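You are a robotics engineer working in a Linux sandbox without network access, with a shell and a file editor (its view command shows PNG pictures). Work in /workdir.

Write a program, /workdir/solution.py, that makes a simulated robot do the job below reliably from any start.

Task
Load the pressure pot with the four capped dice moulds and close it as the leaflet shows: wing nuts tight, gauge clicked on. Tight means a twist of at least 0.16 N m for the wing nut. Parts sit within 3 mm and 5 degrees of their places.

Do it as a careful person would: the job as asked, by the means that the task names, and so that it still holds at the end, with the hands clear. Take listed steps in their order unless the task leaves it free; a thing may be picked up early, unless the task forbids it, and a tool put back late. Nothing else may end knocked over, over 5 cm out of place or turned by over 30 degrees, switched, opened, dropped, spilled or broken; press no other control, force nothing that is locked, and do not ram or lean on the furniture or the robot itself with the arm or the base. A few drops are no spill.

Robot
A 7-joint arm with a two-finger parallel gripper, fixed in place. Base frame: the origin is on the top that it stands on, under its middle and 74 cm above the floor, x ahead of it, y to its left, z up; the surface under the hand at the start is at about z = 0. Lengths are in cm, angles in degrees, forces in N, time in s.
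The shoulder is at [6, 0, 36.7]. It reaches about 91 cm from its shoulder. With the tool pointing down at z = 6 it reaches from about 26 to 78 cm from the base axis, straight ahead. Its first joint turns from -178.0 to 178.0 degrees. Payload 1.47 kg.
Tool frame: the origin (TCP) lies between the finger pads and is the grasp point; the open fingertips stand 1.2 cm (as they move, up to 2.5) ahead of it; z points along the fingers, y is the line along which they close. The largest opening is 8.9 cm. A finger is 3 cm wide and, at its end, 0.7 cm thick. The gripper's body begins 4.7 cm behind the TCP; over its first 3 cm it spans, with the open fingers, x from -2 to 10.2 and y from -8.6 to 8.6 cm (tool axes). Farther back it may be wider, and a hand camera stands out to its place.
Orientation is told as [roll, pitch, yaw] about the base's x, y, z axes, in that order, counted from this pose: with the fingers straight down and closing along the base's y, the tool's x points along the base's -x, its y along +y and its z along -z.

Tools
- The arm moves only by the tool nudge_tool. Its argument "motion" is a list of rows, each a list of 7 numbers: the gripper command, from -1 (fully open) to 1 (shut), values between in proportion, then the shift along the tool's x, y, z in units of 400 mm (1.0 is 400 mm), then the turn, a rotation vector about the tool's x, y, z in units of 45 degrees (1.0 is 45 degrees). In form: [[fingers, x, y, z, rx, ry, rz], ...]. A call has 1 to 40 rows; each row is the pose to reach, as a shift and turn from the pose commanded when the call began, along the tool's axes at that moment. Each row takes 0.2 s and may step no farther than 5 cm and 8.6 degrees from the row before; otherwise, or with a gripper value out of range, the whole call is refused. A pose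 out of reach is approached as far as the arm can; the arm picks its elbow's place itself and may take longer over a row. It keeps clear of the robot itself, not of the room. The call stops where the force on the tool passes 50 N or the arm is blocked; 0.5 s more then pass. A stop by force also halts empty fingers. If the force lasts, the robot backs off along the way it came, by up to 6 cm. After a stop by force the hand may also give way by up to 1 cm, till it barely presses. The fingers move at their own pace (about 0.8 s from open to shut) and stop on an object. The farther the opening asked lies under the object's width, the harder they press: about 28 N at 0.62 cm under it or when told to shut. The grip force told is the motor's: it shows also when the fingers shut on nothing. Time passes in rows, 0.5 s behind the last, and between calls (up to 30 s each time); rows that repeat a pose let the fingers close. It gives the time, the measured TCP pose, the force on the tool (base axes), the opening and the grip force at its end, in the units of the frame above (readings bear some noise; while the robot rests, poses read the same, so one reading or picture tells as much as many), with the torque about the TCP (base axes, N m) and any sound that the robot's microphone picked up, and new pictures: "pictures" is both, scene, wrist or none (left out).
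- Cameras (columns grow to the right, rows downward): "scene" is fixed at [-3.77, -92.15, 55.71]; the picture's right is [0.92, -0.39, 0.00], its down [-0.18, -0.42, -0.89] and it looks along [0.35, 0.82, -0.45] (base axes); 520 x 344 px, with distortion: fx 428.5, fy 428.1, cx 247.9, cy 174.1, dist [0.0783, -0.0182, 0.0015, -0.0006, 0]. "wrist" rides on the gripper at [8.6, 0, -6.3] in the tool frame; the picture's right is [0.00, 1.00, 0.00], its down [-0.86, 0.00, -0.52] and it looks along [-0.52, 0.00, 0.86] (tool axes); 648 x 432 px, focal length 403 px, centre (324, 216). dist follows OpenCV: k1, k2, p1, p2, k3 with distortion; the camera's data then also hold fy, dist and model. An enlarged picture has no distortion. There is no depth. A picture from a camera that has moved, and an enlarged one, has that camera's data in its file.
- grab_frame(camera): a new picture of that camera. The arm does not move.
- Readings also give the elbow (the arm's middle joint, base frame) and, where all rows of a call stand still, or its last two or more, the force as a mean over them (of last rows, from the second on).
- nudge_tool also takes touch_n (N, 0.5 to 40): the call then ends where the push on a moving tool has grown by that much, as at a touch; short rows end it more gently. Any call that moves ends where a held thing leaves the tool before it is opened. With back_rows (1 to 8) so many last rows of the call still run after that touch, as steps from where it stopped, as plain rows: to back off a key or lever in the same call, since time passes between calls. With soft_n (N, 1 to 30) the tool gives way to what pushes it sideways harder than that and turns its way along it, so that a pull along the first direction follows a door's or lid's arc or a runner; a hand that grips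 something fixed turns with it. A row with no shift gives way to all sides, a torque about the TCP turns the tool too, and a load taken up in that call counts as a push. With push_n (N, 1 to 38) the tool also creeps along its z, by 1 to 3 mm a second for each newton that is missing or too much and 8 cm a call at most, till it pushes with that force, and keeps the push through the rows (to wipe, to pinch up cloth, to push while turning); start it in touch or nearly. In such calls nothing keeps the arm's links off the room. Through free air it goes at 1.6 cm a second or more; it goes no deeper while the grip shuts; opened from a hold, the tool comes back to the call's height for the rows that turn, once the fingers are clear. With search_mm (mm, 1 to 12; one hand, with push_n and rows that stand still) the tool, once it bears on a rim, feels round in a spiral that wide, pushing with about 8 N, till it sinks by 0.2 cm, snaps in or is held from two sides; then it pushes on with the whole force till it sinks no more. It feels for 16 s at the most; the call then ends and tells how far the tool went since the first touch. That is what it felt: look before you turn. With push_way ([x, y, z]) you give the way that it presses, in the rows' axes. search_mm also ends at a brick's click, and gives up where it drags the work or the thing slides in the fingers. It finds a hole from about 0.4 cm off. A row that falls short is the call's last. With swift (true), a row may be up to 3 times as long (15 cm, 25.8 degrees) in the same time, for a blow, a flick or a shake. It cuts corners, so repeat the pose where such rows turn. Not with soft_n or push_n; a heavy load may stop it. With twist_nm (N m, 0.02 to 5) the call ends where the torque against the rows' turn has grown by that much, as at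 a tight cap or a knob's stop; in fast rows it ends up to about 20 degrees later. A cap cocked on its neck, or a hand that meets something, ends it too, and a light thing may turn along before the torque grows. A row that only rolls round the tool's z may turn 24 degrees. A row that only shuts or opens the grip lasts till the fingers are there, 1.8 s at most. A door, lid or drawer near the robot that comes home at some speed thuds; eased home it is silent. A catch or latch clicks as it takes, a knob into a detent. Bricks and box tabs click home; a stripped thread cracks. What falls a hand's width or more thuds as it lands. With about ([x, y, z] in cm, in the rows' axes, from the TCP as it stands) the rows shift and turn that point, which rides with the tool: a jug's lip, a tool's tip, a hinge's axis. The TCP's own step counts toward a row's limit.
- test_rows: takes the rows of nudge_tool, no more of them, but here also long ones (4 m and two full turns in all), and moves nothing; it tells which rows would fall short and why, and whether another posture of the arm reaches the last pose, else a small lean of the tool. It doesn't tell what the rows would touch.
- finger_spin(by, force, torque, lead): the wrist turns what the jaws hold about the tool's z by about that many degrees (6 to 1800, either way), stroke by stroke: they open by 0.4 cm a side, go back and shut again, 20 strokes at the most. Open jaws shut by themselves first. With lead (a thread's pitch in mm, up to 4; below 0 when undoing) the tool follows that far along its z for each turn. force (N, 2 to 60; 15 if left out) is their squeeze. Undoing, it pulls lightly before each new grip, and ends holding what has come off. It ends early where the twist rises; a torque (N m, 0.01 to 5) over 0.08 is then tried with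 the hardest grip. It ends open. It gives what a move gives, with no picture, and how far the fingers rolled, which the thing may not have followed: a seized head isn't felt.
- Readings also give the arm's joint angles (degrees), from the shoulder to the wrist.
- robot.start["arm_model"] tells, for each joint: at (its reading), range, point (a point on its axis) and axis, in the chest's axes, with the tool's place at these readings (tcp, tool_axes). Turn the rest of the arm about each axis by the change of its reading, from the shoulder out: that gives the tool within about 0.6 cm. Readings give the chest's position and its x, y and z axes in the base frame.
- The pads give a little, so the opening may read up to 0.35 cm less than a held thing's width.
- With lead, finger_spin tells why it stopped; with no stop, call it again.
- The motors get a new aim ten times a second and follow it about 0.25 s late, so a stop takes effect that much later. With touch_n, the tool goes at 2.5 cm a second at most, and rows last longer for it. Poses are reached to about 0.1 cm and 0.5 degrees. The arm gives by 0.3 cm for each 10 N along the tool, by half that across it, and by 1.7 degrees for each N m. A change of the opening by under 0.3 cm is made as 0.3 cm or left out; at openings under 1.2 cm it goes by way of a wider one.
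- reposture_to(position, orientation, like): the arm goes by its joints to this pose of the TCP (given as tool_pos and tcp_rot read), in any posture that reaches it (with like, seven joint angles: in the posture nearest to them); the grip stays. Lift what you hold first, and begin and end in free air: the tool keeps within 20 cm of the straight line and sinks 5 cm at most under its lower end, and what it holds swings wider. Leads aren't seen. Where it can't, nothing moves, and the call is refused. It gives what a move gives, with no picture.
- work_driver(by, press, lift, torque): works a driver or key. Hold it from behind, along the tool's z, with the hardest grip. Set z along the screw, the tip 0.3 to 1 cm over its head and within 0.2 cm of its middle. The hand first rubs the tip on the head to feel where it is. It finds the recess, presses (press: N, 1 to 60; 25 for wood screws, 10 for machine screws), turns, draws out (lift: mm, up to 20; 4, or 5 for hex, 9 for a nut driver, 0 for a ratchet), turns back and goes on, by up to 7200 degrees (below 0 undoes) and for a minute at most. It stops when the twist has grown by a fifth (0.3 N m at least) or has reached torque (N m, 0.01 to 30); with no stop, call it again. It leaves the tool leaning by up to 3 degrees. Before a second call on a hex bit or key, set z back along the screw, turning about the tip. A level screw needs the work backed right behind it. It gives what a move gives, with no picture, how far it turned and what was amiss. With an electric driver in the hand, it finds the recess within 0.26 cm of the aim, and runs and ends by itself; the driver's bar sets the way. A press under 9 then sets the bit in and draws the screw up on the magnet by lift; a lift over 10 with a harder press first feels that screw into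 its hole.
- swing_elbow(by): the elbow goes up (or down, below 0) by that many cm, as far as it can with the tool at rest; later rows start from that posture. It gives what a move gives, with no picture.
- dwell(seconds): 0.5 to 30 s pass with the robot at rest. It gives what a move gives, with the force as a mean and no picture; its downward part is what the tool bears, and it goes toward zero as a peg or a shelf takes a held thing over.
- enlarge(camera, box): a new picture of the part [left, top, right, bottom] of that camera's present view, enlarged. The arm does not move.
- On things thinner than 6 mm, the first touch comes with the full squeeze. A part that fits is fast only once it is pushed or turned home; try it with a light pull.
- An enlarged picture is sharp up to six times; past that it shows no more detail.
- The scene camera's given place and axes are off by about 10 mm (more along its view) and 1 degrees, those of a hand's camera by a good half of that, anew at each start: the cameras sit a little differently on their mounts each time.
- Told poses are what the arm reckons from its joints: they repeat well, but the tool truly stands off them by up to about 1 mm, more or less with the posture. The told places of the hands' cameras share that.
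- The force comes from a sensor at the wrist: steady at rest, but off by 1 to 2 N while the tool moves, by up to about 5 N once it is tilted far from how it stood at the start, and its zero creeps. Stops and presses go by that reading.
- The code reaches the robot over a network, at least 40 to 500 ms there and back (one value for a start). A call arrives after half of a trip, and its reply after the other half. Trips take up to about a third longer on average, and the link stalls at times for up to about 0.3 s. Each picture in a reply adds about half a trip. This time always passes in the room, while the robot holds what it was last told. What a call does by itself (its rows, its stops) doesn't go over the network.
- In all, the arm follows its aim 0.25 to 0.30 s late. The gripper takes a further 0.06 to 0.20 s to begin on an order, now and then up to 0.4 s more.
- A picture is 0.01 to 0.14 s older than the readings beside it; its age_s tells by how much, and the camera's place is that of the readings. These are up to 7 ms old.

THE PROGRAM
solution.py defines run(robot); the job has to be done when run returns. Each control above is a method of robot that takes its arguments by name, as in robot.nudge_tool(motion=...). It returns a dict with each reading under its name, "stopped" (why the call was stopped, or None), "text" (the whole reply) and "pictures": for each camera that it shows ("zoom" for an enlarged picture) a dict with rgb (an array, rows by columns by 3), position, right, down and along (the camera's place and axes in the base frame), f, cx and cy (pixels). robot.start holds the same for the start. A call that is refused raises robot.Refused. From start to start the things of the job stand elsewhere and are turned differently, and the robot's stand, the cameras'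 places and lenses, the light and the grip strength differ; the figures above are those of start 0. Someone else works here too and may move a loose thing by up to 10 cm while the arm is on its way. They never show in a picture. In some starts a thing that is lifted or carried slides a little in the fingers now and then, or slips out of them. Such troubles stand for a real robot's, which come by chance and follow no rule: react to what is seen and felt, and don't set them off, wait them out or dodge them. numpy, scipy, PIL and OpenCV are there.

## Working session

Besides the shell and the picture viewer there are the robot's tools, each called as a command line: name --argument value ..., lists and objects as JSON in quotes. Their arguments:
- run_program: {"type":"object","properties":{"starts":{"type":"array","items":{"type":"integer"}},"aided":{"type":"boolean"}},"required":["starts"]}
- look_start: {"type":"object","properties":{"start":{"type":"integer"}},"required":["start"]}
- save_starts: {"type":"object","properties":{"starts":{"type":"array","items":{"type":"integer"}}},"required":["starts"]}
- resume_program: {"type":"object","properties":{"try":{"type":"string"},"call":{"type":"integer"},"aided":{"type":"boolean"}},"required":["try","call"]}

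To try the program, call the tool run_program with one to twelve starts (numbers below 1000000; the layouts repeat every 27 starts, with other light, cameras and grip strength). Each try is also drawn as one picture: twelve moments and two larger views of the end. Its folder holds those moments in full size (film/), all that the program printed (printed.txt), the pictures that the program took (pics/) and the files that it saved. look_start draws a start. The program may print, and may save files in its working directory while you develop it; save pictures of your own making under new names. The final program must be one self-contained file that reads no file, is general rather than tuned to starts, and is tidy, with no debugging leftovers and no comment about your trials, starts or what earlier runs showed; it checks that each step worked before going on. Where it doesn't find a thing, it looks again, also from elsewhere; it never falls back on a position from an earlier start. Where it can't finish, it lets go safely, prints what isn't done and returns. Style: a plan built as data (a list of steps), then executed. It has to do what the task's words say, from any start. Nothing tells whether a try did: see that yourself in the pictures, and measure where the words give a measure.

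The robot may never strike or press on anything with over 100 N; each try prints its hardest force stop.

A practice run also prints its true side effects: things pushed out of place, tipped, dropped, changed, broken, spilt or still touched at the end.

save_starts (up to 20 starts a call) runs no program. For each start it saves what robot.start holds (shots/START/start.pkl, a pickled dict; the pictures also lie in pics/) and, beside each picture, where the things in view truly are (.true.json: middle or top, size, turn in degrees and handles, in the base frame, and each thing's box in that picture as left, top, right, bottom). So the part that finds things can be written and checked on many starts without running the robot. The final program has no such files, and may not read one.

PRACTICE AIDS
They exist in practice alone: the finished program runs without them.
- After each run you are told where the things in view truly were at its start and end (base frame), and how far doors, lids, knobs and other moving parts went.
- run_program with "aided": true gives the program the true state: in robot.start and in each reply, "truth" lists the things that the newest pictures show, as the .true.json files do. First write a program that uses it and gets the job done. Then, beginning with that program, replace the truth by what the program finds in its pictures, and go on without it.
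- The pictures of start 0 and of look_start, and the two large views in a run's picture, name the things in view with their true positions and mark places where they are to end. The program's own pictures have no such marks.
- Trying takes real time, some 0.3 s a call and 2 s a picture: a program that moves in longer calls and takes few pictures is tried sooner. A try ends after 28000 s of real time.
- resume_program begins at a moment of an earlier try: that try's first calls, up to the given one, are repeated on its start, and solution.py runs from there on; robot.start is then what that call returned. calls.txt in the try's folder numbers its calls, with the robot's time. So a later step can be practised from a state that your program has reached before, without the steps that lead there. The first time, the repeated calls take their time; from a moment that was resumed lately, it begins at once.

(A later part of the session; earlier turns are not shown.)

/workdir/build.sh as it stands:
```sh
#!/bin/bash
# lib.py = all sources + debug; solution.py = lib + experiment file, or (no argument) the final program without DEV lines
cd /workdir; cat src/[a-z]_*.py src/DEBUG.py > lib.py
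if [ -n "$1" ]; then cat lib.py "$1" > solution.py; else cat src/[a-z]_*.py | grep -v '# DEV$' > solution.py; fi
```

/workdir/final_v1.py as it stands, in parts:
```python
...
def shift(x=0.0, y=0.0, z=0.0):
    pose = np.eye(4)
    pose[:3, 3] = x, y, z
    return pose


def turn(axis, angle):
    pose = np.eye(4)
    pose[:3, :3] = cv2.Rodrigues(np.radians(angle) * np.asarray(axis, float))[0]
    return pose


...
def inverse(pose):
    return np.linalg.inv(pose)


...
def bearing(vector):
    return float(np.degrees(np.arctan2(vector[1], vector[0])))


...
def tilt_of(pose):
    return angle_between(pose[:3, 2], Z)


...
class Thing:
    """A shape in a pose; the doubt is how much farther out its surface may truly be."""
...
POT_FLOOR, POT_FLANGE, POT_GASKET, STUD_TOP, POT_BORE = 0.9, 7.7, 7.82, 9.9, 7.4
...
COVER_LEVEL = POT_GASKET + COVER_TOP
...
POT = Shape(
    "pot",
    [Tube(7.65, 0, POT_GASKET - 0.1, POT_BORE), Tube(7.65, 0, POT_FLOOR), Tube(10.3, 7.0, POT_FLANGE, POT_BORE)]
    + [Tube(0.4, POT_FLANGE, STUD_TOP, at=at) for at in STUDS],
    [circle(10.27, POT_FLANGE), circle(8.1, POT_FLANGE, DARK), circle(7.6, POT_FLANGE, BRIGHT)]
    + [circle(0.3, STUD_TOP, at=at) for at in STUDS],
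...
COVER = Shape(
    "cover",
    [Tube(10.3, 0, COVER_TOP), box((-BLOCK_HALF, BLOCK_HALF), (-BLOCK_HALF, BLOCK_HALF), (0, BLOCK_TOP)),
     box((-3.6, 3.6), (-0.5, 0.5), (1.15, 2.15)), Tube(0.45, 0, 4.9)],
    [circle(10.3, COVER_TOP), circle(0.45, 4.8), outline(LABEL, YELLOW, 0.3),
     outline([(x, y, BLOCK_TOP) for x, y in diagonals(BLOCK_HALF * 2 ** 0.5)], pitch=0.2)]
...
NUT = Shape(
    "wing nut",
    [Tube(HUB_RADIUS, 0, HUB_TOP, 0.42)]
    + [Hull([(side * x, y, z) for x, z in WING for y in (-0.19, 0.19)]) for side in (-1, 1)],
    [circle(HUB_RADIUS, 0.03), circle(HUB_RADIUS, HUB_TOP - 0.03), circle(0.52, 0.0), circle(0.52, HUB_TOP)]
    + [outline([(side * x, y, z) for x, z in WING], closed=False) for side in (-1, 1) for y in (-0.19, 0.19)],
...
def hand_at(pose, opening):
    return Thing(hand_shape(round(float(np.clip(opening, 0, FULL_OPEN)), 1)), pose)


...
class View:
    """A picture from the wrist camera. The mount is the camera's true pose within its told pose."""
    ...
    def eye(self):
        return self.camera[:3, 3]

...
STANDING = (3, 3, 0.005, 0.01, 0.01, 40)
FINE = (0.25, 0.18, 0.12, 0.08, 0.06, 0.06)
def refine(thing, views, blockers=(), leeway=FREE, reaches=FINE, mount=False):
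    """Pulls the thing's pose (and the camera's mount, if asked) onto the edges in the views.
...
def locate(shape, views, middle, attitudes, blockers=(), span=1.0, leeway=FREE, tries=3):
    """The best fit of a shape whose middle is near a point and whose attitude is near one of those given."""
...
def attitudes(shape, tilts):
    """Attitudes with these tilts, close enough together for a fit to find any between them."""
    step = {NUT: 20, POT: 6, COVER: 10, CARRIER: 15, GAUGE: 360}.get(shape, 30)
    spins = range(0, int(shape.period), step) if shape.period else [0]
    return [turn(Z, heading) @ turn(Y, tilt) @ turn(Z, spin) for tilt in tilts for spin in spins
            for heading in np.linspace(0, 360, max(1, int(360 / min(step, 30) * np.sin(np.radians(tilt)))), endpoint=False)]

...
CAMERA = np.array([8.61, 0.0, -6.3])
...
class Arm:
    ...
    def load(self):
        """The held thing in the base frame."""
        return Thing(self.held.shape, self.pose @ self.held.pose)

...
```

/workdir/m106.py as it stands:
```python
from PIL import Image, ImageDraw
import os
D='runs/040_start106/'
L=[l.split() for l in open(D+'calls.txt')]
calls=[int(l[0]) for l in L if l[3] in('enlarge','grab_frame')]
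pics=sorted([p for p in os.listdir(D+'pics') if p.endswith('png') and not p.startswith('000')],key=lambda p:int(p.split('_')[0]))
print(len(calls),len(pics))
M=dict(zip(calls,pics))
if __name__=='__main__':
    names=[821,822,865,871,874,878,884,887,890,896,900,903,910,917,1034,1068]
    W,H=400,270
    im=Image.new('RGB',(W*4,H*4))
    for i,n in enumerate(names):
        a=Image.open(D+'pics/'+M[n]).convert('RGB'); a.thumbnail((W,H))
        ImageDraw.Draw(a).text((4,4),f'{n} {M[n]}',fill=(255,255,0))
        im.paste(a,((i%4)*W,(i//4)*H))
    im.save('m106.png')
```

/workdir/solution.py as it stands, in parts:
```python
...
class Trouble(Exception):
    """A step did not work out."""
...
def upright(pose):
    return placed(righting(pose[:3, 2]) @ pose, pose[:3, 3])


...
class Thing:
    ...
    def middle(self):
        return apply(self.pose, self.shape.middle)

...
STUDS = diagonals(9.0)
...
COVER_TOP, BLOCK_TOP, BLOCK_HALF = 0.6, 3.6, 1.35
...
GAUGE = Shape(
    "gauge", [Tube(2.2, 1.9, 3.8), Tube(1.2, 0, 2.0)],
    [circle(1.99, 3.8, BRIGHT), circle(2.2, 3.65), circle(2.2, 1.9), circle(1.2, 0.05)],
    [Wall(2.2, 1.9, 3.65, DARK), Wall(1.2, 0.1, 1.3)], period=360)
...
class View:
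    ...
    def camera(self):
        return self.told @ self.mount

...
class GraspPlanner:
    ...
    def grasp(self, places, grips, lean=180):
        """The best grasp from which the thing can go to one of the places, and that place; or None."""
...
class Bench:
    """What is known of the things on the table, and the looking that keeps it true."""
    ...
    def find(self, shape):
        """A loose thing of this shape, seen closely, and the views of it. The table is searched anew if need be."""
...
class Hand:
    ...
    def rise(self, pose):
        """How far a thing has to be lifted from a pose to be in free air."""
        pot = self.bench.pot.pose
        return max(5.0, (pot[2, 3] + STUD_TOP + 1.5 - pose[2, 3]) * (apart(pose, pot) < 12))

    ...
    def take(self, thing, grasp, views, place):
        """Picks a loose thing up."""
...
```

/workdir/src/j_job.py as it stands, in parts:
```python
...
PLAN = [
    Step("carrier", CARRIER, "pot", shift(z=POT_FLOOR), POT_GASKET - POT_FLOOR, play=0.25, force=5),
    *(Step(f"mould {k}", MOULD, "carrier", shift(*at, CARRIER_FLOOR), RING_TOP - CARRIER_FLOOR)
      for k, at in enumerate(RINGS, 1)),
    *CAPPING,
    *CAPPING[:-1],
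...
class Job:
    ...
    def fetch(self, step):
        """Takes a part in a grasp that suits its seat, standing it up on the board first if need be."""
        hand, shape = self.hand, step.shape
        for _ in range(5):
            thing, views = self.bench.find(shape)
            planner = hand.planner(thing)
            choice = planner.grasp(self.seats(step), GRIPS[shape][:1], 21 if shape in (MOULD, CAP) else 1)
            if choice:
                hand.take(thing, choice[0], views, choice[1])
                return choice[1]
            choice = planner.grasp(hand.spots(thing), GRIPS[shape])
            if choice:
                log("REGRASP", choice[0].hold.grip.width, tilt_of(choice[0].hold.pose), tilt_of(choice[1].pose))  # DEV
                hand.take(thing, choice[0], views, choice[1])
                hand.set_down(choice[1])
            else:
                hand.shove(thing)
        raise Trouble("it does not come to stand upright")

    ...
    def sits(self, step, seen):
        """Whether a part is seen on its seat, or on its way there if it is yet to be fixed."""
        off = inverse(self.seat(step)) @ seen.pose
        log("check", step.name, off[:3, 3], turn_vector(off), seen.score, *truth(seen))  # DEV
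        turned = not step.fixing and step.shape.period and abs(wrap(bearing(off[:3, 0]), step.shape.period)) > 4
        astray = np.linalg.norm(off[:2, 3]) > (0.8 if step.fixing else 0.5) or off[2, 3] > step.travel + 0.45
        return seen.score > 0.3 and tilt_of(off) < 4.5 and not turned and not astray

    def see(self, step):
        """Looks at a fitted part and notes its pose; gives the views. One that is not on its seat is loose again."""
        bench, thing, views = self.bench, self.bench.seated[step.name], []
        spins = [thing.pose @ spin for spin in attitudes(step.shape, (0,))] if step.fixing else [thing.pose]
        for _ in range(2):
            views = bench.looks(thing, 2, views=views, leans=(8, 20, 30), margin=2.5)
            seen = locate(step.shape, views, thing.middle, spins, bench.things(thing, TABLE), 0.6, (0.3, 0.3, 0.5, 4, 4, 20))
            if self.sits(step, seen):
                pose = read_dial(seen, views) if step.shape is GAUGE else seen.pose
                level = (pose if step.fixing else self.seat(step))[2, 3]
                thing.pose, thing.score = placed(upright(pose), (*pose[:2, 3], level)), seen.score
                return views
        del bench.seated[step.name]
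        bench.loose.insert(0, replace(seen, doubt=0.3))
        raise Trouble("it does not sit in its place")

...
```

```bash
cd /workdir; sed -n 215,400p solution.py; sed -n 805,920p solution.py; sed -n 1660,1712p solution.py
```

```text
@dataclass(eq=False)
class Shape:
    """A kind of thing, with its origin in the middle of its foot: its bodies and the edges that show.

    It looks the same again after a turn by its period about its axis. When at rest, one of its rests points down.
    """
    name: str
    solids: list
    rims: list = field(default_factory=list)
    walls: list = field(default_factory=list)
    period: float = 0.0
    rests: tuple = (-Z, Z)

    def __post_init__(self):
        self.skin = np.vstack([solid.skin() for solid in self.solids])
        self.height = self.skin[:, 2].max()
        self.middle = np.array([0, 0, self.height / 2])
        self.radius = np.linalg.norm(self.skin - self.middle, axis=1).max()

    def edges(self, eye):
        """The points of the edges that an eye at this place sees, their directions and their tints."""
        edges = np.vstack(self.rims + [edge for wall in self.walls for edge in wall.edges(eye)])
        rays = eye - edges[:, :3]
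        seen = ~self.hides(edges[:, :3], rays) & (np.abs((unit(rays) * edges[:, 3:6]).sum(1)) < 0.93)
        return np.split(edges[seen], 3, axis=1)

    def hides(self, points, rays):
        return np.any([solid.hides(points, rays) for solid in self.solids], axis=0)

    def gap(self, points):
        return np.min([solid.gap(points) for solid in self.solids], axis=0)


@dataclass(eq=False)
class Thing:
    """A shape in a pose; the doubt is how much farther out its surface may truly be."""
    shape: Shape
    pose: np.ndarray
    doubt: float = 0.0
    score: float = 0.0
    _bounds = (None,)

    @property
    def middle(self):
        return apply(self.pose, self.shape.middle)

    @property
    def skin(self):
        return apply(self.pose, self.shape.skin)

    @property
    def underside(self):
        """The direction of the resting side that is nearest to facing down."""
        return min((self.pose[:3, :3] @ rest for rest in self.shape.rests), key=lambda rest: rest[2])

    @property
    def bounds(self):
        """The lowest and the highest corner of a box round it."""
        if self._bounds[0] is not self.pose:
            self._bounds = self.pose, self.skin.min(0) - self.doubt, self.skin.max(0) + self.doubt
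        return self._bounds[1:]

    def gap(self, points):
        return self.shape.gap((points - self.pose[:3, 3]) @ self.pose[:3, :3]) - self.doubt

    def hides(self, points, eye):
        back = inverse(self.pose)
        points = apply(back, points)
        return self.shape.hides(points, apply(back, eye) - points)


def diagonals(radius):
    return [(radius * np.cos(a), radius * np.sin(a)) for a in np.radians([45, 135, 225, 315])]


STUDS = diagonals(9.0)
RINGS = diagonals(4.4)
POT_FLOOR, POT_FLANGE, POT_GASKET, STUD_TOP, POT_BORE = 0.9, 7.7, 7.82, 9.9, 7.4
CARRIER_FLOOR, RING_TOP = 0.4, 1.2
CAP_PLUG = 0.6
COVER_TOP, BLOCK_TOP, BLOCK_HALF = 0.6, 3.6, 1.35
COVER_LEVEL = POT_GASKET + COVER_TOP
HUB_RADIUS, HUB_TOP = 0.84, 1.1
WING = [(0.8, 0.33), (1.82, 0.87), (2.02, 1.97), (1.88, 2.2), (1.27, 2.2), (0.78, 1.12)]
LABEL = [(-3.5, -6.65, COVER_TOP), (3.5, -6.65, COVER_TOP), (3.5, -4.55, COVER_TOP), (-3.5, -4.55, COVER_TOP)]
RESIN = [(x, y, 2.38) for x, y in ((0.87, 0), (0, 0.87), (-0.87, 0), (0, -0.87))]

POT = Shape(
    "pot",
    [Tube(7.65, 0, POT_GASKET - 0.1, POT_BORE), Tube(7.65, 0, POT_FLOOR), Tube(10.3, 7.0, POT_FLANGE, POT_BORE)]
    + [Tube(0.4, POT_FLANGE, STUD_TOP, at=at) for at in STUDS],
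    [circle(10.27, POT_FLANGE), circle(8.1, POT_FLANGE, DARK), circle(7.6, POT_FLANGE, BRIGHT)]
    + [circle(0.3, STUD_TOP, at=at) for at in STUDS],
    [Wall(0.43, POT_FLANGE + 0.3, STUD_TOP - 0.2, at=at) for at in STUDS], period=90)
CARRIER = Shape(
    "carrier",
    [Tube(7.15, 0, CARRIER_FLOOR), Tube(0.5, 0, 4.8), Tube(0.9, 4.8, 6.4)]
    + [Tube(2.36, 0, RING_TOP, 2.15, at) for at in RINGS],
    [circle(7.15, CARRIER_FLOOR), circle(0.73, 6.4), circle(0.9, 4.8, DARK)]
    + [circle(radius, RING_TOP, at=at) for at in RINGS for radius in (2.15, 2.36)],
    [Wall(0.9, 4.8, 6.3, DARK), Wall(0.5, 0.6, 4.7)], period=90)
MOULD = Shape(
    "mould", [Tube(2.0, 0, 2.35), Tube(2.0, 0, 3.0, 1.45)],
    [circle(2.02, 2.97), circle(1.55, 3.0), circle(1.45, 2.9), circle(2.02, 0.15, RED), outline(RESIN, BLUE, 0.1)],
    [Wall(2.02, 0.2, 2.9, RED)], period=90)
CAP = Shape(
    "cap", [Tube(2.0, CAP_PLUG, 1.65), Tube(1.86, 1, 1.8), Tube(1.38, 0, 1)],
    [circle(1.86, 1.8), circle(2.02, 1.66), circle(2.02, CAP_PLUG), circle(1.38, 0.05)],
    [Wall(2.02, CAP_PLUG, 1.65, PURPLE)])
COVER = Shape(
    "cover",
    [Tube(10.3, 0, COVER_TOP), box((-BLOCK_HALF, BLOCK_HALF), (-BLOCK_HALF, BLOCK_HALF), (0, BLOCK_TOP)),
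     box((-3.6, 3.6), (-0.5, 0.5), (1.15, 2.15)), Tube(0.45, 0, 4.9)],
    [circle(10.3, COVER_TOP), circle(0.45, 4.8), outline(LABEL, YELLOW, 0.3),
     outline([(x, y, BLOCK_TOP) for x, y in diagonals(BLOCK_HALF * 2 ** 0.5)], pitch=0.2)]
    + [circle(0.42, COVER_TOP, at=at) for at in STUDS],
    [Wall(0.45, BLOCK_TOP + 0.1, 4.8)], period=360)
NUT = Shape(
    "wing nut",
    [Tube(HUB_RADIUS, 0, HUB_TOP, 0.42)]
    + [Hull([(side * x, y, z) for x, z in WING for y in (-0.19, 0.19)]) for side in (-1, 1)],
    [circle(HUB_RADIUS, 0.03), circle(HUB_RADIUS, HUB_TOP - 0.03), circle(0.52, 0.0), circle(0.52, HUB_TOP)]
    + [outline([(side * x, y, z) for x, z in WING], closed=False) for side in (-1, 1) for y in (-0.19, 0.19)],
    [Wall(HUB_RADIUS, 0.05, HUB_TOP - 0.05)], period=180,
    rests=(-Z, Z, *((x, side * y, z) for side in (-1, 1) for x, y, z in ((-0.31, 0.95, 0), (0.31, 0.95, 0), (0, 0.857, 0.515)))))
GAUGE = Shape(
    "gauge", [Tube(2.2, 1.9, 3.8), Tube(1.2, 0, 2.0)],
    [circle(1.99, 3.8, BRIGHT), circle(2.2, 3.65), circle(2.2, 1.9), circle(1.2, 0.05)],
    [Wall(2.2, 1.9, 3.65, DARK), Wall(1.2, 0.1, 1.3)], period=360)
NEEDLE = 225

STAND = Thing(Shape("robot's stand", [box((-13.5, 12.6), (-16.3, 20.5), (6.8, 10)), box((0, 13.8), (-13, 17), (6.4, 9.4)),
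                                      Tube(11.5, 0, 7), Tube(6.4, 10, 11.2, at=(6, 0)), Tube(5.2, 10, 26, at=(6, 0)),
                                      Tube(4.3, 10, 120, at=(-11, 13))]), np.eye(4))
TABLE = Thing(Shape("table", [box((-150, 150), (-150, 150), (-50, 0))]), np.eye(4))

FULL_OPEN = 8.88


def tip_reach(opening):
    """How far the fingertips stand ahead of the TCP: they swing on links as they close."""
    return float(np.sqrt(5.5 ** 2 - (opening / 2 - 0.89) ** 2) - 2.95)


@lru_cache(maxsize=None)
def hand_shape(opening):
    """The gripper in the tool frame, with points all over its surface as its skin."""
    half, tip = opening / 2, tip_reach(opening)
    knuckle = np.interp(opening, (0, 1.8, 4.4, 8.9), (5.3, 5.9, 7.0, 8.6))
    level = np.interp(opening, (0, 1.8, 4.4, 8.9), (-3.2, -3.4, -4.0, -6.2))
    blocks = []
    for side in (-1, 1):
        for width, section in (
                (1.5, [(half, tip - 3.85), (half, tip), (half + 0.7, tip - 3.85), (half + 0.7, tip)]),
                (1.0, [(half + 0.7, tip - 4), (half + 0.7, tip - 0.9), (half + 1.35, tip - 4), (half + 1.35, tip - 0.9)]),
                (1.45, [(min(half, 2.0), -4.6), (half + 0.4, tip - 3.6), (3.2, -4.6), (half + 1.7, tip - 3.9)]),
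                (1.05, [(half + 1, tip - 4.6), (half + 1.3, tip - 3.4), (half + 2.6, tip - 6.3), (half + 3.6, tip - 5.3)]),
                (0.65, [(4.6, level - 3), (half + 3.3, tip - 5.1), (5.4, level - 3), (knuckle, level)])):
            blocks.append(([(x, side * y, z) for x in (-width, width) for y, z in section], 0.45))
    blocks.append(([(x * w, y, z) for x in (-1, 1) for y in (-4.9, 4.9) for w, z in ((3.7, -15), (2.4, -4.5))], 1.0))
    blocks.append((list(itertools.product((-5.6, -3.0), (-1.7, 1.7), (-11.6, -7.9))), 1.0))
    blocks.append(([(x, y, z) for y in (-1.3, 1.3) for x, z in ((7.5, -7.3), (9.6, -6.0), (8.8, -9.4), (10.9, -8.1))], 0.9))
    blocks.append(([(x, y, z) for y in (-0.8, 0.8) for x, z in ((3, -11.7), (8.1, -8.2), (3, -13.1), (8.8, -9.3))], 0.9))
    skin = []
    for corners, pitch in blocks:
        cube = np.reshape(corners, (2, 2, 2, 3))
        counts = [2 + int(np.linalg.norm(np.diff(cube, axis=axis), axis=-1).max() / pitch) for axis in range(3)]
        weights = [np.linspace((1, 0), (0, 1), count) for count in counts]
        lattice = np.einsum("ia,jb,kc,abcd->ijkd", *weights, cube)
        inner = np.zeros(counts, bool)
        inner[1:-1, 1:-1, 1:-1] = True
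        skin.append(lattice[~inner])
    shape = Shape("hand", [Hull(corners) for corners, _ in blocks[:11]])
    shape.skin = np.vstack(skin)
    return shape


def hand_at(pose, opening):
    return Thing(hand_shape(round(float(np.clip(opening, 0, FULL_OPEN)), 1)), pose)


def gaps(points, things, slack=0.0, within=3.0):
    """For each of the things that lie near these points, their least distance less their slack."""
    columns, slack, found = points.T.copy(), np.broadcast_to(slack, len(points)), [within]
    for thing in things:
                    heapq.heappush(heap, (cost + span + hope[index], cost + span, False, way + [index]))
        return None


class Arm:
    """The robot's controls, in terms of poses."""

    def __init__(self, robot):
        self.robot = robot
        self.mount = np.eye(4)
        self.held = self.width = None
        self.asked = FULL_OPEN
        self.random = np.random.default_rng(0)
        self.rest()
        self.free = self.pose[:3, 3]
        self.offsets = deque(maxlen=20)
        self.frame = self.view()
        self.camera = inverse(self.pose) @ self.frame.told

    def _read(self, reply):
        self.reply = reply
        attitude = Rotation.from_euler("xyz", reply["tcp_rot"], degrees=True).as_matrix()
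        self.pose = shift(*reply["tool_pos"])
        self.pose[:3, :3] = attitude @ DOWN[:3, :3]
        self.joints = np.array(reply["joint angles"], float)
        self.opening = reply["gripper_width"]
        self.force = np.array(reply.get("mean force") or reply["contact_force"], float)
        if self.held and (self.opening < self.width - 0.3 or "left the tool" in (reply["stopped"] or "")):
            load, self.held = self.load, None
            raise Slip(load)
        return reply

    @property
    def load(self):
        """The held thing in the base frame."""
        return Thing(self.held.shape, self.pose @ self.held.pose)

    def rest(self, seconds=0.5):
        return self._read(self.robot.dwell(seconds=seconds))

    def rows(self, goal, step=4.0, swing=8.0):
        change = inverse(self.pose) @ goal
        offset, angles = change[:3, 3], turn_vector(change)
        count = int(np.clip(np.ceil(max(np.linalg.norm(offset) / step, np.linalg.norm(angles) / swing)), 1, 36))
        return [self.row(offset * k / count, angles * k / count) for k in range(1, count + 1)]

    def row(self, offset=(0, 0, 0), angles=(0, 0, 0)):
        fingers = np.clip(1 - 2 * self.asked / FULL_OPEN, -1, 1)
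        return [float(value) for value in (fingers, *np.divide(offset, 40), *np.divide(angles, 45))]

    def run(self, rows, **options):
        return self._read(self.robot.nudge_tool(motion=rows, pictures="none", **options))

    def move(self, goal, step=4.0, **options):
        rows = self.rows(goal, step)
        return self.run(rows, **options)

    def settle(self, goal, tries=3):
        """Moves to a pose close by and takes up what the arm falls short."""
        for _ in range(tries):
            change = inverse(self.pose) @ goal
            if np.linalg.norm(change[:3, 3]) < 0.065 and np.linalg.norm(turn_vector(change)) < 0.3:
                break
            self.move(goal, 1.5)

    def lean(self, depth=0.0):
        """Goes down a little and gives the force at rest there."""
        self.run([self.row(-depth * self.pose[2, :3])] * 4)
        return self.force

    def withdraw(self):
        """Goes straight back to where the tool last was in free air."""
        if np.linalg.norm(self.free - self.pose[:3, 3]) > 0.5:
            self.move(placed(self.pose, self.free), 2.0, touch_n=15)

    def roll(self, angle, step, sink=0.0, **options):
        """Turns the tool about its own axis; gives the angle that it went."""
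        before, shares = self.pose, np.linspace(0, 1, int(np.ceil(angle / step)) + 1)[1:]
        self.run([self.row(share * sink * Z, share * angle * Z) for share in shares], **options)
        return wrap(bearing((inverse(before) @ self.pose)[:3, 0]) - 90) + 90

    def twist(self):
        """The torque that resists a turn about the tool's axis."""
        return -float(self.pose[:3, 2] @ self.reply["torque"])

    def can_move(self, *goals):
        return not self.robot.test_rows(motion=[self.rows(goal, 400, 720)[0] for goal in goals]).get("would fall short")

    def fingers(self, opening):
        self.asked = float(np.clip(opening, 0, FULL_OPEN))
        return self.run([self.row()] * 3)

    def _view(self, picture):
        """A view whose place agrees with the readings of the tool, which differ a little from the camera's."""
        view = View(picture, hand_at(self.pose, self.opening), self.mount)
        self.offsets.append(view.told[:3, 3] - apply(self.pose, CAMERA))
        view.told[:3, 3] -= np.mean(self.offsets, axis=0)
        return view

    def view(self):
        return self._view(self.robot.grab_frame(camera="wrist")["pictures"]["wrist"])

    def close_up(self, points, margin=0.8):
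        """A view enlarged round some points."""
        view = self.frame
        view.told = self.pose @ self.camera
        pixels = view.project(points)
        low, high = pixels.min(0), pixels.max(0)
        size = (high - low + 2 * margin * view.scale(np.mean(points, 0))) / view.size
        size = np.clip(size.max(), 1 / 5, 1) * view.size
        if size[0] > 0.85 * view.size[0]:
            return self.view()
        corner = ((low + high - size) / 2).clip(0, view.size - size)
        reply = self.robot.enlarge(camera="wrist", box=[int(value) for value in (*corner, *corner + size)])
        return self._view(reply["pictures"]["zoom"])

        tilts = [0] + [-12, 12, -25, 25, -31, 31] * (tilt > 10) + [-90, 90] * (tilt > 105)
        lifts = [shift(z=-apply(turn(X, tilt), thing.shape.skin)[:, 2].min()) for tilt in tilts]
        return [Place(lift @ spot @ turn(Z, heading) @ turn(Y, tilt), 5.0, cost=min(abs(tilt), 60) / 12)
                for heading in range(0, 360, 45) for tilt, lift in zip(tilts, lifts)]

    def grip(self, thing, grasp, views, place):
        """Takes hold of a thing, after a last look from just above it."""
        arm, bench, width = self.arm, self.bench, grasp.hold.grip.width
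        arm.fingers(grasp.opening)
        self.tried.append(grasp.poses(thing)[-1])
        if not arm.go(grasp.poses(thing), bench.things(), chains(place.poses(grasp.hold), bench.things(thing))):
            raise Trouble("there is no way to it")
        last, blockers = [arm.close_up(thing.skin)], bench.things(thing, TABLE)
        seen = refine(replace(thing), last, blockers, NUDGED)
        if seen.score < 0.6 * thing.score or apart(seen.pose, thing.pose) > 0.5:
            raise Trouble("it is no longer where it was")
        thing.pose = refine(seen, views + 2 * last, blockers, STANDING if angle_between(thing.underside, -Z) < 0.2 else FREE).pose
        at = grasp.poses(thing)[-1]
        arm.move(placed(at, at[:3, 3] + 0.2 * grasp.way), touch_n=6)
        if not arm.reply["stopped"]:
            arm.move(at, 0.25, touch_n=5)
        if arm.reply["stopped"] or np.linalg.norm((arm.pose - at)[:3, 3]) > 0.6:
            raise Trouble("the fingers do not get round it")
        arm.settle(at)
        if grasp.hold.grip.skew and clearance(hand_at(at, width).skin, [TABLE, bench.board]) < 0.5:
            arm.fingers(width + 0.7)
            arm.move(shift(z=-0.5) @ at, 0.06, touch_n=3)
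            arm.move(shift(z=0.1) @ arm.pose)
        arm.fingers(width - SQUEEZE)
        if abs(arm.opening + 0.1 - width) > min(0.35, 0.6 * width) or arm.reply["grip_force"] < 5:
            arm.fingers(grasp.opening)
            raise Trouble("the jaws did not close on it")
        short = (inverse(arm.pose) @ at)[:3, 3] * (1, 0, 1)
        arm.held = Thing(thing.shape, shift(*short) @ inverse(at) @ thing.pose)
        self.grasp, arm.width = grasp, arm.opening
        self._note_grip()

    def take(self, thing, grasp, views, place):
        """Picks a loose thing up."""
        self.grip(thing, grasp, views, place)
        self.bench.loose.remove(thing)
        above, _, at = grasp.poses(thing)
        if self.arm.move(shift(*0.6 * unit(grasp.way + 3 * Z)) @ at, 0.3, touch_n=18)["stopped"]:
            self.arm.move(at, 0.3)
            self.release(grasp.opening - grasp.hold.grip.width, 1.0)
            self.bench.loose.append(thing)
            raise Trouble("it is caught on something")
        self.arm.move(above, 2.0)
        if self.gripped.score < 0.5:
            self._note_grip()

    def shove(self, thing):
        """Slides a loose thing that cannot be grasped where it lies some way aside; if need be, from closer to other things."""
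```

```bash
cd /workdir; cat > d106.py <<'E'
import json, numpy as np, sys
from PIL import Image
from dataclasses import replace
import final_v1 as S
from final_v1 import *
from m106 import M, D
mount=np.eye(4)
# tool from camera
cam=np.eye(4); cam[:3]=np.transpose([(0,1,0),(-0.857,0,-0.515),(-0.515,0,0.857),CAMERA])
def view(call,opening=8.88):
    f=D+'pics/'+M[call]
    j=json.load(open(f[:-3]+'json')); j['rgb']=np.array(Image.open(f).convert('RGB'))
    v=View(j,None,mount)
    v.hand=hand_at(shift(z=200),opening)
    return v
calls=sorted(M)
first=[c for c in calls if c<90]
pot=Thing(POT,shift(26.6,-10.0,1.0))
print([(c,M[c]) for c in first])
cover=Thing(COVER,shift(26.8,-9.9,1+POT_GASKET)@turn(Z,-90))
vs=[view(c) for c in (606,611,739,743,865,871,890,896)]
for yaw in (-90,0,90,180):
    c=replace(cover,pose=shift(26.8,-9.9,1+POT_GASKET)@turn(Z,yaw)); refine(c,vs[4:],[],STANDING,(2,0.6,0.3,0.3,*FINE)); print(yaw,c.score)
    if c.score>cover.score: cover=c
refine(cover,vs[4:],[],STANDING,(0.6,0.3,0.3,*FINE),True); refine(cover,vs[4:],[],STANDING,FINE,True)
print(cover.score,cover.pose.round(2),mount.round(4))
seat=shift(33.2,-3.7,1+COVER_LEVEL)
for group in ((874,878),(874,878,884,887),(900,903),(884,887),(874,),(878,),(884,),(887,)):
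    views=[view(c) for c in group]
    for y0 in (0,7,14):
        spins=[seat@turn(Z,y0)@s for s in attitudes(NUT,(0,))]
        seen=locate(NUT,views,Thing(NUT,seat).middle,spins,[cover],0.6,(0.3,0.3,0.5,4,4,20))
        off=inverse(seat)@seen.pose
        print(group,y0,'score %.2f tilt %.1f'%(seen.score,tilt_of(off)),off[:3,3].round(2),round(bearing(off[:3,0])))
E
timeout 200 python3 d106.py
```

```text
382 382
[(2, '002_wrist.png'), (6, '007_wrist.png'), (9, '010_wrist.png'), (13, '015_wrist.png'), (16, '019_wrist.png'), (19, '022_wrist.png'), (22, '026_wrist.png'), (25, '030_wrist.png'), (28, '033_wrist.png'), (31, '037_wrist.png'), (34, '040_wrist.png'), (37, '044_wrist.png'), (42, '050_wrist.png'), (46, '055_wrist.png'), (50, '060_wrist.png'), (54, '065_zoom.png'), (58, '070_zoom.png'), (65, '079_zoom.png'), (72, '087_wrist.png'), (80, '096_wrist.png'), (81, '097_zoom.png')]
-90 0.2589460293181951
0 0.23158369660478184
90 0.22394223815972647
180 0.21789083308859597
0.7001992601687238 [[-1.000e-02  1.000e+00 -0.000e+00  2.657e+01]
 [-1.000e+00 -1.000e-02 -0.000e+00 -9.850e+00]
 [-0.000e+00  0.000e+00  1.000e+00  8.820e+00]
 [ 0.000e+00  0.000e+00  0.000e+00  1.000e+00]] [[ 1.     -0.0021  0.0014 -0.2562]
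 [ 0.0021  1.     -0.0078  0.3623]
 [-0.0014  0.0078  1.     -1.0013]
 [ 0.      0.      0.      1.    ]]
(874, 878) 0 score 0.54 tilt 5.0 [-0.4   0.28  0.05] 37
(874, 878) 7 score 0.65 tilt 0.4 [-0.33  0.21 -0.07] 32
(874, 878) 14 score 0.66 tilt 0.1 [-0.33  0.22 -0.06] 32
(874, 878, 884, 887) 0 score 0.64 tilt 1.5 [-0.33  0.18  0.  ] 32
(874, 878, 884, 887) 7 score 0.64 tilt 1.5 [-0.33  0.18  0.  ] 32
(874, 878, 884, 887) 14 score 0.64 tilt 1.5 [-0.33  0.18  0.  ] 32
(900, 903) 0 score 0.59 tilt 5.8 [-0.41  0.24  0.06] 36
(900, 903) 7 score 0.70 tilt 1.0 [-0.32  0.18  0.08] 31
(900, 903) 14 score 0.70 tilt 0.9 [-0.32  0.18  0.08] 31
(884, 887) 0 score 0.72 tilt 0.9 [-0.32  0.19  0.01] 31
(884, 887) 7 score 0.73 tilt 0.8 [-0.3   0.2   0.01] 31
(884, 887) 14 score 0.73 tilt 0.7 [-0.3   0.2   0.01] 31
(874,) 0 score 0.72 tilt 7.0 [-0.46  0.35 -0.54] 36
(874,) 7 score 0.89 tilt 0.6 [-0.37  0.23 -0.43] 31
(874,) 14 score 0.89 tilt 0.5 [-0.37  0.23 -0.43] 31
(878,) 0 score 0.74 tilt 0.6 [-0.29  0.28 -0.04] 32
(878,) 7 score 0.74 tilt 0.5 [-0.24  0.28 -0.12] 32
(878,) 14 score 0.74 tilt 0.6 [-0.29  0.28 -0.05] 32
(884,) 0 score 0.71 tilt 1.1 [-0.3   0.17 -0.05] 31
(884,) 7 score 0.72 tilt 1.0 [-0.3   0.18 -0.05] 31
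(884,) 14 score 0.72 tilt 0.9 [-0.3   0.18 -0.05] 31
(887,) 0 score 0.78 tilt 1.9 [-0.23  0.22  0.18] 32
(887,) 7 score 0.81 tilt 0.5 [-0.2   0.24  0.27] 31
(887,) 14 score 0.81 tilt 0.5 [-0.21  0.24  0.27] 31
```

```bash
cd /workdir; cat > d107.py <<'E'
import json, os, sys, time, numpy as np
from PIL import Image
from dataclasses import replace
from final_v1 import *
def test(D):
    L=[l.split() for l in open(D+'calls.txt')]
    calls=[(int(l[0]),l[3]) for l in L if l[3] in('enlarge','grab_frame')]
    pics=sorted([p for p in os.listdir(D+'pics') if p.endswith('png') and not p.startswith('000')],key=lambda p:int(p.split('_')[0]))
    M=dict(zip([c for c,_ in calls],pics)); mount=np.eye(4)
    def view(call):
        f=D+'pics/'+M[call]
        j=json.load(open(f[:-3]+'json')); j['rgb']=np.array(Image.open(f).convert('RGB'))
        v=View(j,None,mount); v.hand=hand_at(shift(z=200),8.88); return v
    def hit(v,z):
        d=v.camera[:3,:3]@np.r_[(v.size/2-v.centre)/v.focal,1]
        return v.eye+d*(z-v.eye[2])/d[2]
    groups=[[c for c,_ in calls[i:i+4]] for i in range(1,len(calls)-3)
            if [k for _,k in calls[i:i+4]]==['grab_frame']*2+['enlarge']*2 and calls[i][0]-calls[i-1][0]>25]
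    groups=[g for g in groups if g[0]>450][:4 if '106' not in D else 3]
    vs=[view(c) for g in groups[:3] for c in g[:2]]
    mid=np.mean([hit(v,10.5) for v in vs],0)
    cover=locate(COVER,vs,np.r_[mid[:2],1+POT_GASKET+COVER.middle[2]],attitudes(COVER,(0,)),[],2.0,STANDING)
    for _ in range(3): refine(cover,vs,[],STANDING,(0.6,0.3,0.3,*FINE),True)
    for g in groups:
        views=[view(c) for c in g[2:]]
        p=np.mean([hit(v,11) for v in views],0)
        seat=min((cover.pose@shift(*s,COVER_TOP) for s in STUDS),key=lambda s:np.linalg.norm(s[:3,3]-p))
        out=[]
        for new in (0,1):
            res=[];t=time.time()
            for y0,tip in ((0,0),(5,3),(10,0),(15,3)):
                start=seat@turn(Z,y0+1.3*tip)@turn(Y,tip)
                spins=[upright(start)@turn(Z,a) for a in range(0,180,5)] if new else [start@s for s in attitudes(NUT,(0,))]
                seen=locate(NUT,views,Thing(NUT,seat).middle,spins,[cover],0.6,(0.3,0.3,0.5,4,4,20))
                off=inverse(seat)@seen.pose
                res.append((seen.score,tilt_of(off),np.linalg.norm(off[:2,3]),off[2,3]))
            r=np.array(res)
            out.append('%s score>=%.2f tilt<=%4.1f xy<=%.2f z<=%5.2f %.1fs'%(('old','new')[new],r[:,0].min(),*r[:,1:].max(0),(time.time()-t)/4))
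        print(D[-4:-1],g[2],'cov %.2f'%cover.score,' | '.join(out),flush=True)
for s in sys.argv[1:]: test(f'runs/040_start{s}/')
E
export OMP_NUM_THREADS=1 OPENBLAS_NUM_THREADS=1
(timeout 150 python3 d107.py 106 100 101 102 103 104 > o1.txt 2>&1 &  timeout 150 python3 d107.py 105 107 108 109 110 111 > o2.txt 2>&1; wait); cat o1.txt o2.txt; sed -n 85,98p solution.py; sed -n 1385,1392p solution.py
```

```text
106 614 cov 0.67 old score>=0.62 tilt<= 5.6 xy<=0.14 z<= 0.21 0.2s | new score>=0.77 tilt<= 0.2 xy<=0.04 z<= 0.13 0.3s
106 747 cov 0.67 old score>=0.72 tilt<= 0.5 xy<=0.09 z<= 0.21 0.2s | new score>=0.72 tilt<= 0.3 xy<=0.09 z<= 0.21 0.3s
106 874 cov 0.67 old score>=0.59 tilt<= 5.5 xy<=0.21 z<= 0.21 0.2s | new score>=0.78 tilt<= 0.1 xy<=0.11 z<= 0.20 0.2s
100 768 cov 0.73 old score>=0.63 tilt<= 1.5 xy<=0.18 z<=-0.11 0.2s | new score>=0.65 tilt<= 0.7 xy<=0.20 z<=-0.24 0.2s
100 888 cov 0.73 old score>=0.72 tilt<= 0.4 xy<=0.19 z<=-0.03 0.2s | new score>=0.75 tilt<= 0.3 xy<=0.18 z<=-0.03 0.3s
100 1007 cov 0.73 old score>=0.65 tilt<= 2.5 xy<=0.10 z<=-0.05 0.2s | new score>=0.83 tilt<= 0.8 xy<=0.09 z<=-0.05 0.3s
100 1101 cov 0.73 old score>=0.59 tilt<= 6.3 xy<=0.06 z<= 0.01 0.2s | new score>=0.78 tilt<= 1.0 xy<=0.06 z<=-0.02 0.2s
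101 773 cov 0.73 old score>=0.69 tilt<= 2.2 xy<=0.09 z<=-0.00 0.2s | new score>=0.71 tilt<= 1.9 xy<=0.08 z<=-0.01 0.2s
101 893 cov 0.73 old score>=0.57 tilt<= 1.9 xy<=0.24 z<= 0.05 0.2s | new score>=0.58 tilt<= 1.9 xy<=0.24 z<= 0.02 0.3s
101 1013 cov 0.73 old score>=0.64 tilt<= 1.3 xy<=0.22 z<= 0.04 0.2s | new score>=0.66 tilt<= 0.8 xy<=0.21 z<= 0.03 0.3s
101 1172 cov 0.73 old score>=0.46 tilt<= 7.6 xy<=0.08 z<= 0.09 0.2s | new score>=0.59 tilt<= 2.1 xy<=0.05 z<= 0.09 0.3s
102 747 cov 0.69 old score>=0.78 tilt<= 2.6 xy<=0.16 z<= 0.18 0.2s | new score>=0.81 tilt<= 1.2 xy<=0.12 z<= 0.12 0.3s
102 832 cov 0.69 old score>=0.81 tilt<= 0.4 xy<=0.12 z<= 0.08 0.2s | new score>=0.81 tilt<= 0.4 xy<=0.12 z<= 0.08 0.3s
102 952 cov 0.69 old score>=0.53 tilt<= 0.9 xy<=0.15 z<= 0.12 0.2s | new score>=0.80 tilt<= 0.9 xy<=0.13 z<= 0.11 0.2s
102 1076 cov 0.69 old score>=0.69 tilt<= 2.0 xy<=0.06 z<= 0.09 0.2s | new score>=0.70 tilt<= 1.3 xy<=0.07 z<= 0.10 0.3s
103 745 cov 0.72 old score>=0.77 tilt<= 0.7 xy<=0.07 z<= 0.07 0.2s | new score>=0.78 tilt<= 0.7 xy<=0.07 z<= 0.07 0.3s
103 852 cov 0.72 old score>=0.72 tilt<= 0.6 xy<=0.08 z<= 0.03 0.2s | new score>=0.75 tilt<= 0.4 xy<=0.08 z<= 0.01 0.3s
103 947 cov 0.72 old score>=0.78 tilt<= 0.4 xy<=0.15 z<=-0.00 0.2s | new score>=0.79 tilt<= 0.2 xy<=0.15 z<=-0.01 0.3s
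103 1033 cov 0.72 old score>=0.76 tilt<= 1.4 xy<=0.09 z<= 0.08 0.2s | new score>=0.76 tilt<= 1.4 xy<=0.08 z<= 0.08 0.3s
104 654 cov 0.72 old score>=0.67 tilt<= 2.2 xy<=0.29 z<=-0.01 0.2s | new score>=0.71 tilt<= 0.8 xy<=0.27 z<=-0.08 0.3s
104 777 cov 0.72 old score>=0.55 tilt<= 4.4 xy<=0.29 z<=-0.01 0.2s | new score>=0.71 tilt<= 1.1 xy<=0.29 z<=-0.00 0.3s
104 893 cov 0.72 old score>=0.75 tilt<= 2.3 xy<=0.34 z<=-0.11 0.2s | new score>=0.76 tilt<= 1.1 xy<=0.31 z<=-0.11 0.2s
104 1016 cov 0.72 old score>=0.56 tilt<= 2.6 xy<=0.13 z<= 0.00 0.2s | new score>=0.62 tilt<= 1.8 xy<=0.13 z<=-0.01 0.3s
105 737 cov 0.71 old score>=0.74 tilt<= 3.5 xy<=0.14 z<=-0.06 0.2s | new score>=0.76 tilt<= 0.7 xy<=0.12 z<=-0.08 0.3s
105 828 cov 0.71 old score>=0.77 tilt<= 0.1 xy<=0.10 z<= 0.02 0.2s | new score>=0.77 tilt<= 0.0 xy<=0.10 z<= 0.02 0.3s
105 917 cov 0.71 old score>=0.76 tilt<= 1.4 xy<=0.06 z<=-0.07 0.2s | new score>=0.77 tilt<= 1.3 xy<=0.06 z<=-0.07 0.3s
105 1003 cov 0.71 old score>=0.74 tilt<= 4.8 xy<=0.14 z<= 0.13 0.2s | new score>=0.77 tilt<= 1.5 xy<=0.11 z<= 0.07 0.3s
107 664 cov 0.74 old score>=0.82 tilt<= 0.6 xy<=0.09 z<= 0.05 0.2s | new score>=0.82 tilt<= 0.4 xy<=0.08 z<= 0.05 0.3s
107 786 cov 0.74 old score>=0.54 tilt<= 1.9 xy<=0.05 z<= 0.00 0.2s | new score>=0.66 tilt<= 0.8 xy<=0.05 z<=-0.02 0.2s
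107 956 cov 0.74 old score>=0.68 tilt<= 3.2 xy<=0.09 z<= 0.02 0.2s | new score>=0.81 tilt<= 0.6 xy<=0.04 z<=-0.02 0.3s
107 1118 cov 0.74 old score>=0.76 tilt<= 0.7 xy<=0.07 z<= 0.08 0.2s | new score>=0.77 tilt<= 0.7 xy<=0.07 z<= 0.08 0.3s
108 850 cov 0.72 old score>=0.80 tilt<= 1.1 xy<=0.19 z<= 0.02 0.2s | new score>=0.83 tilt<= 0.6 xy<=0.19 z<= 0.01 0.3s
108 941 cov 0.72 old score>=0.81 tilt<= 4.5 xy<=0.14 z<= 0.03 0.2s | new score>=0.82 tilt<= 2.1 xy<=0.14 z<=-0.01 0.3s
108 1064 cov 0.72 old score>=0.62 tilt<= 4.0 xy<=0.13 z<=-0.01 0.2s | new score>=0.86 tilt<= 1.0 xy<=0.12 z<=-0.06 0.3s
108 1155 cov 0.72 old score>=0.81 tilt<= 1.4 xy<=0.13 z<= 0.00 0.2s | new score>=0.84 tilt<= 0.6 xy<=0.08 z<=-0.03 0.3s
109 706 cov 0.69 old score>=0.76 tilt<= 1.0 xy<=0.06 z<= 0.16 0.2s | new score>=0.76 tilt<= 0.8 xy<=0.06 z<= 0.16 0.3s
109 798 cov 0.69 old score>=0.53 tilt<= 6.4 xy<=0.10 z<= 0.15 0.2s | new score>=0.75 tilt<= 0.1 xy<=0.05 z<= 0.13 0.3s
109 886 cov 0.69 old score>=0.71 tilt<= 0.9 xy<=0.06 z<= 0.12 0.2s | new score>=0.73 tilt<= 0.9 xy<=0.06 z<= 0.12 0.3s
109 1004 cov 0.69 old score>=0.51 tilt<= 5.2 xy<=0.09 z<= 0.16 0.2s | new score>=0.65 tilt<= 0.5 xy<=0.04 z<= 0.10 0.2s
110 769 cov 0.72 old score>=0.61 tilt<= 1.2 xy<=0.15 z<= 0.25 0.2s | new score>=0.61 tilt<= 1.1 xy<=0.15 z<= 0.23 0.3s
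110 856 cov 0.72 old score>=0.60 tilt<= 0.9 xy<=0.26 z<= 0.17 0.2s | new score>=0.60 tilt<= 0.7 xy<=0.26 z<= 0.17 0.3s
110 988 cov 0.72 old score>=0.56 tilt<= 6.0 xy<=0.36 z<= 0.23 0.2s | new score>=0.65 tilt<= 0.5 xy<=0.27 z<= 0.10 0.3s
110 1152 cov 0.72 old score>=0.50 tilt<= 4.9 xy<=0.21 z<= 0.20 0.2s | new score>=0.54 tilt<= 4.8 xy<=0.20 z<= 0.19 0.3s
111 924 cov 0.71 old score>=0.48 tilt<= 3.9 xy<=0.14 z<=-0.01 0.2s | new score>=0.61 tilt<= 0.9 xy<=0.06 z<=-0.08 0.2s
111 1010 cov 0.71 old score>=0.72 tilt<= 0.6 xy<=0.11 z<=-0.12 0.2s | new score>=0.72 tilt<= 0.4 xy<=0.10 z<=-0.12 0.3s
111 1101 cov 0.71 old score>=0.58 tilt<= 5.5 xy<=0.11 z<=-0.01 0.2s | new score>=0.81 tilt<= 0.9 xy<=0.01 z<=-0.08 0.2s
111 1185 cov 0.71 old score>=0.48 tilt<= 4.7 xy<=0.19 z<= 0.02 0.2s | new score>=0.70 tilt<= 1.1 xy<=0.16 z<=-0.08 0.2s


def righting(axis, toward=Z):
    """The shortest turn that brings one direction to another."""
    about = np.cross(axis, toward)
    return turn(unit(about) if np.linalg.norm(about) > 1e-6 else X, angle_between(axis, toward))


def upright(pose):
    return placed(righting(pose[:3, 2]) @ pose, pose[:3, 3])


def apart(a, b):
    """The level distance between two poses."""


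def aligned(pose, like, period):
    """The pose turned about its axis by whole periods, to lie most like another."""
    angle = bearing(pose[:3, :3].T @ like[:3, 0])
    return pose @ turn(Z, angle - (wrap(angle, period) if period else 0))
```

```bash
cd /workdir; python3 - <<'E'
p='src/j_job.py'; s=open(p).read()
old='''        spins = [thing.pose @ spin for spin in attitudes(step.shape, (0,))] if step.fixing else [thing.pose]
'''
new='''        spins = [upright(thing.pose) @ turn(Z, spin) for spin in range(0, 180, 5)] if step.fixing == "screw" else [thing.pose]
'''
assert s.count(old)==1; s=s.replace(old,new)
old='''            thing, views = self.bench.find(shape)
            planner = hand.planner(thing)
'''
new='''            thing, views = self.bench.find(shape)
            if step.fixing and self.sits(step, thing):
                self.bench.loose.remove(thing)
                self.bench.seated[step.name] = thing
                raise Trouble("it is on its seat after all")
            planner = hand.planner(thing)
'''
assert s.count(old)==1; s=s.replace(old,new)
open(p,'w').write(s)
E
./build.sh; diff final_v1.py solution.py; cat > d108.py <<'E'
import numpy as np, solution as S
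from solution import *
from unittest.mock import MagicMock
print('gauge attitudes', len(attitudes(GAUGE,(0,))), np.allclose(attitudes(GAUGE,(0,))[0],np.eye(4)))
step=[s for s in PLAN if s.name=='wing nut 3'][0]
for name,off,expect in (('seated',shift(0.1,0,0.05)@turn(Z,31),True),('on stud, loose',shift(z=0.8),True),('cocked',shift(z=0.9)@turn(Y,14),False),('on cover',shift(2,0,0),False),('on board',shift(10,10,-8.4),False)):
    job=Job.__new__(Job); job.arm=MagicMock(); job.hand=MagicMock(); job.hand.rise.return_value=5.0
    job.hand.planner.return_value.grasp.return_value=('grasp','place')
    job.bench=Bench(job.arm,Counter()); job.bench.seated['pot']=Thing(POT,shift(26.6,-10,1)@turn(Z,-90))
    nut=Thing(NUT,job.seat(step)@off,0.0,0.7); job.bench.loose=[nut]; job.bench.find=lambda shape:(nut,[])
    try: r=job.fetch(step)
    except Trouble as t: r=t
    print(name,'->',r,'| seated',step.name in job.bench.seated,'expected',expect,'| taken',job.hand.take.called)
E
python3 d108.py; cp solution.py final_v2.py
```

```text
1967a1968,1971
>             if step.fixing and self.sits(step, thing):
>                 self.bench.loose.remove(thing)
>                 self.bench.seated[step.name] = thing
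>                 raise Trouble("it is on its seat after all")
2005c2009
<         spins = [thing.pose @ spin for spin in attitudes(step.shape, (0,))] if step.fixing else [thing.pose]
---
>         spins = [upright(thing.pose) @ turn(Z, spin) for spin in range(0, 180, 5)] if step.fixing == "screw" else [thing.pose]
gauge attitudes 1 True
seated -> it is on its seat after all | seated True expected True | taken False
on stud, loose -> it is on its seat after all | seated True expected True | taken False
cocked -> place | seated False expected False | taken True
on cover -> place | seated False expected False | taken True
on board -> place | seated False expected False | taken True
```

run_program --starts '[133,112]'

```text
start 133: the program ran to its end; ended at 1899 s after 1080 calls; force stops 0; side effects: none; picture: runs/041_start133/film.png
truly, at the start (base frame, cm): mould carrier middle [22.5, 11.0, 4.2], turned -90.0 degrees; dice mould middle [18.5, 29.5, 2.5], turned 90.0 degrees; mould cap middle [32.3, 35.5, 1.1], turned 136.0 degrees; dice mould middle [18.5, 22.1, 2.5], turned 90.0 degrees; mould cap middle [34.8, 15.2, 1.9], turned -89.0 degrees; dice mould middle [28.3, 26.3, 2.5], turned 12.0 degrees; mould cap middle [44.2, 28.0, 1.9], turned 93.0 degrees; dice mould middle [38.5, 20.9, 2.5], turned -80.0 degrees; mould cap middle [41.6, -15.0, 1.9], turned 15.0 degrees; pot cover middle [43.9, -45.3, 3.5], turned 169.0 degrees; wing nut middle [10.7, -48.3, 0.8], turned -95.0 degrees; wing nut middle [9.1, -33.8, 1.1], turned -22.0 degrees; wing nut middle [11.2, -38.8, 1.1], turned 172.0 degrees; wing nut middle [18.2, -50.5, 2.1], turned -30.0 degrees; pressure gauge middle [42.2, -7.2, 2.9], turned 61.0 degrees; pot leaflet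 middle [59.7, -6.2, 13.3], turned -89.0 degrees
truly, at the end (base frame, cm): pot cover middle [26.5, -10.0, 11.3], turned -91.0 degrees; wing nut middle [32.9, -3.6, 10.5], turned 42.0 degrees; wing nut middle [20.1, -16.3, 10.5], turned 43.0 degrees; wing nut middle [20.2, -3.6, 10.5], turned 129.0 degrees; wing nut middle [32.9, -16.4, 10.5], turned 48.0 degrees; pressure gauge middle [26.5, -10.0, 14.3], turned -88.0 degrees; pressure pot middle [26.5, -10.0, 6.0], turned -90.0 degrees; blue carrying board middle [30.0, -10.0, 0.5], turned -90.0 degrees; pot leaflet middle [59.7, -6.2, 13.3], turned -89.0 degrees
wing nut 2: it has slipped out of the fingers
The pot is loaded and closed.

start 112: the program ran to its end; ended at 1897 s after 1052 calls; force stops 0; side effects: none; picture: runs/041_start112/film.png
truly, at the start (base frame, cm): mould carrier middle [22.5, 11.0, 4.2], turned -90.0 degrees; dice mould middle [18.5, 29.5, 2.5], turned 90.0 degrees; mould cap middle [34.4, 26.8, 1.9], turned 126.0 degrees; dice mould middle [18.5, 22.1, 2.5], turned 90.0 degrees; mould cap middle [33.1, 36.5, 0.9], turned 91.0 degrees; dice mould middle [26.0, 29.5, 2.5], turned 90.0 degrees; mould cap middle [40.6, 34.8, 1.5], turned 41.0 degrees; dice mould middle [26.0, 22.1, 2.5], turned 90.0 degrees; pot cover middle [39.4, -49.4, 3.5], turned 16.0 degrees; wing nut middle [22.2, -31.4, 2.1], turned -158.0 degrees; wing nut middle [9.4, -46.5, 1.1], turned -110.0 degrees; pressure gauge middle [42.2, -0.9, 2.9], turned -112.0 degrees
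truly, at the end (base frame, cm): pot cover middle [26.5, -10.1, 11.3], turned -90.0 degrees; wing nut middle [32.9, -3.6, 10.5], turned -1.0 degrees; wing nut middle [20.2, -16.3, 10.5], turned 56.0 degrees; wing nut middle [32.9, -16.4, 10.5], turned -7.0 degrees; wing nut middle [20.2, -3.6, 10.5], turned -57.0 degrees; pressure gauge middle [26.5, -10.1, 14.3], turned -91.0 degrees; pressure pot middle [26.5, -10.0, 6.0], turned -90.0 degrees; blue carrying board middle [30.1, -10.0, 0.5], turned -90.0 degrees; pot leaflet middle [59.1, -11.2, 13.3], turned -88.0 degrees
gauge: it has not snapped in
The pot is loaded and closed.
```

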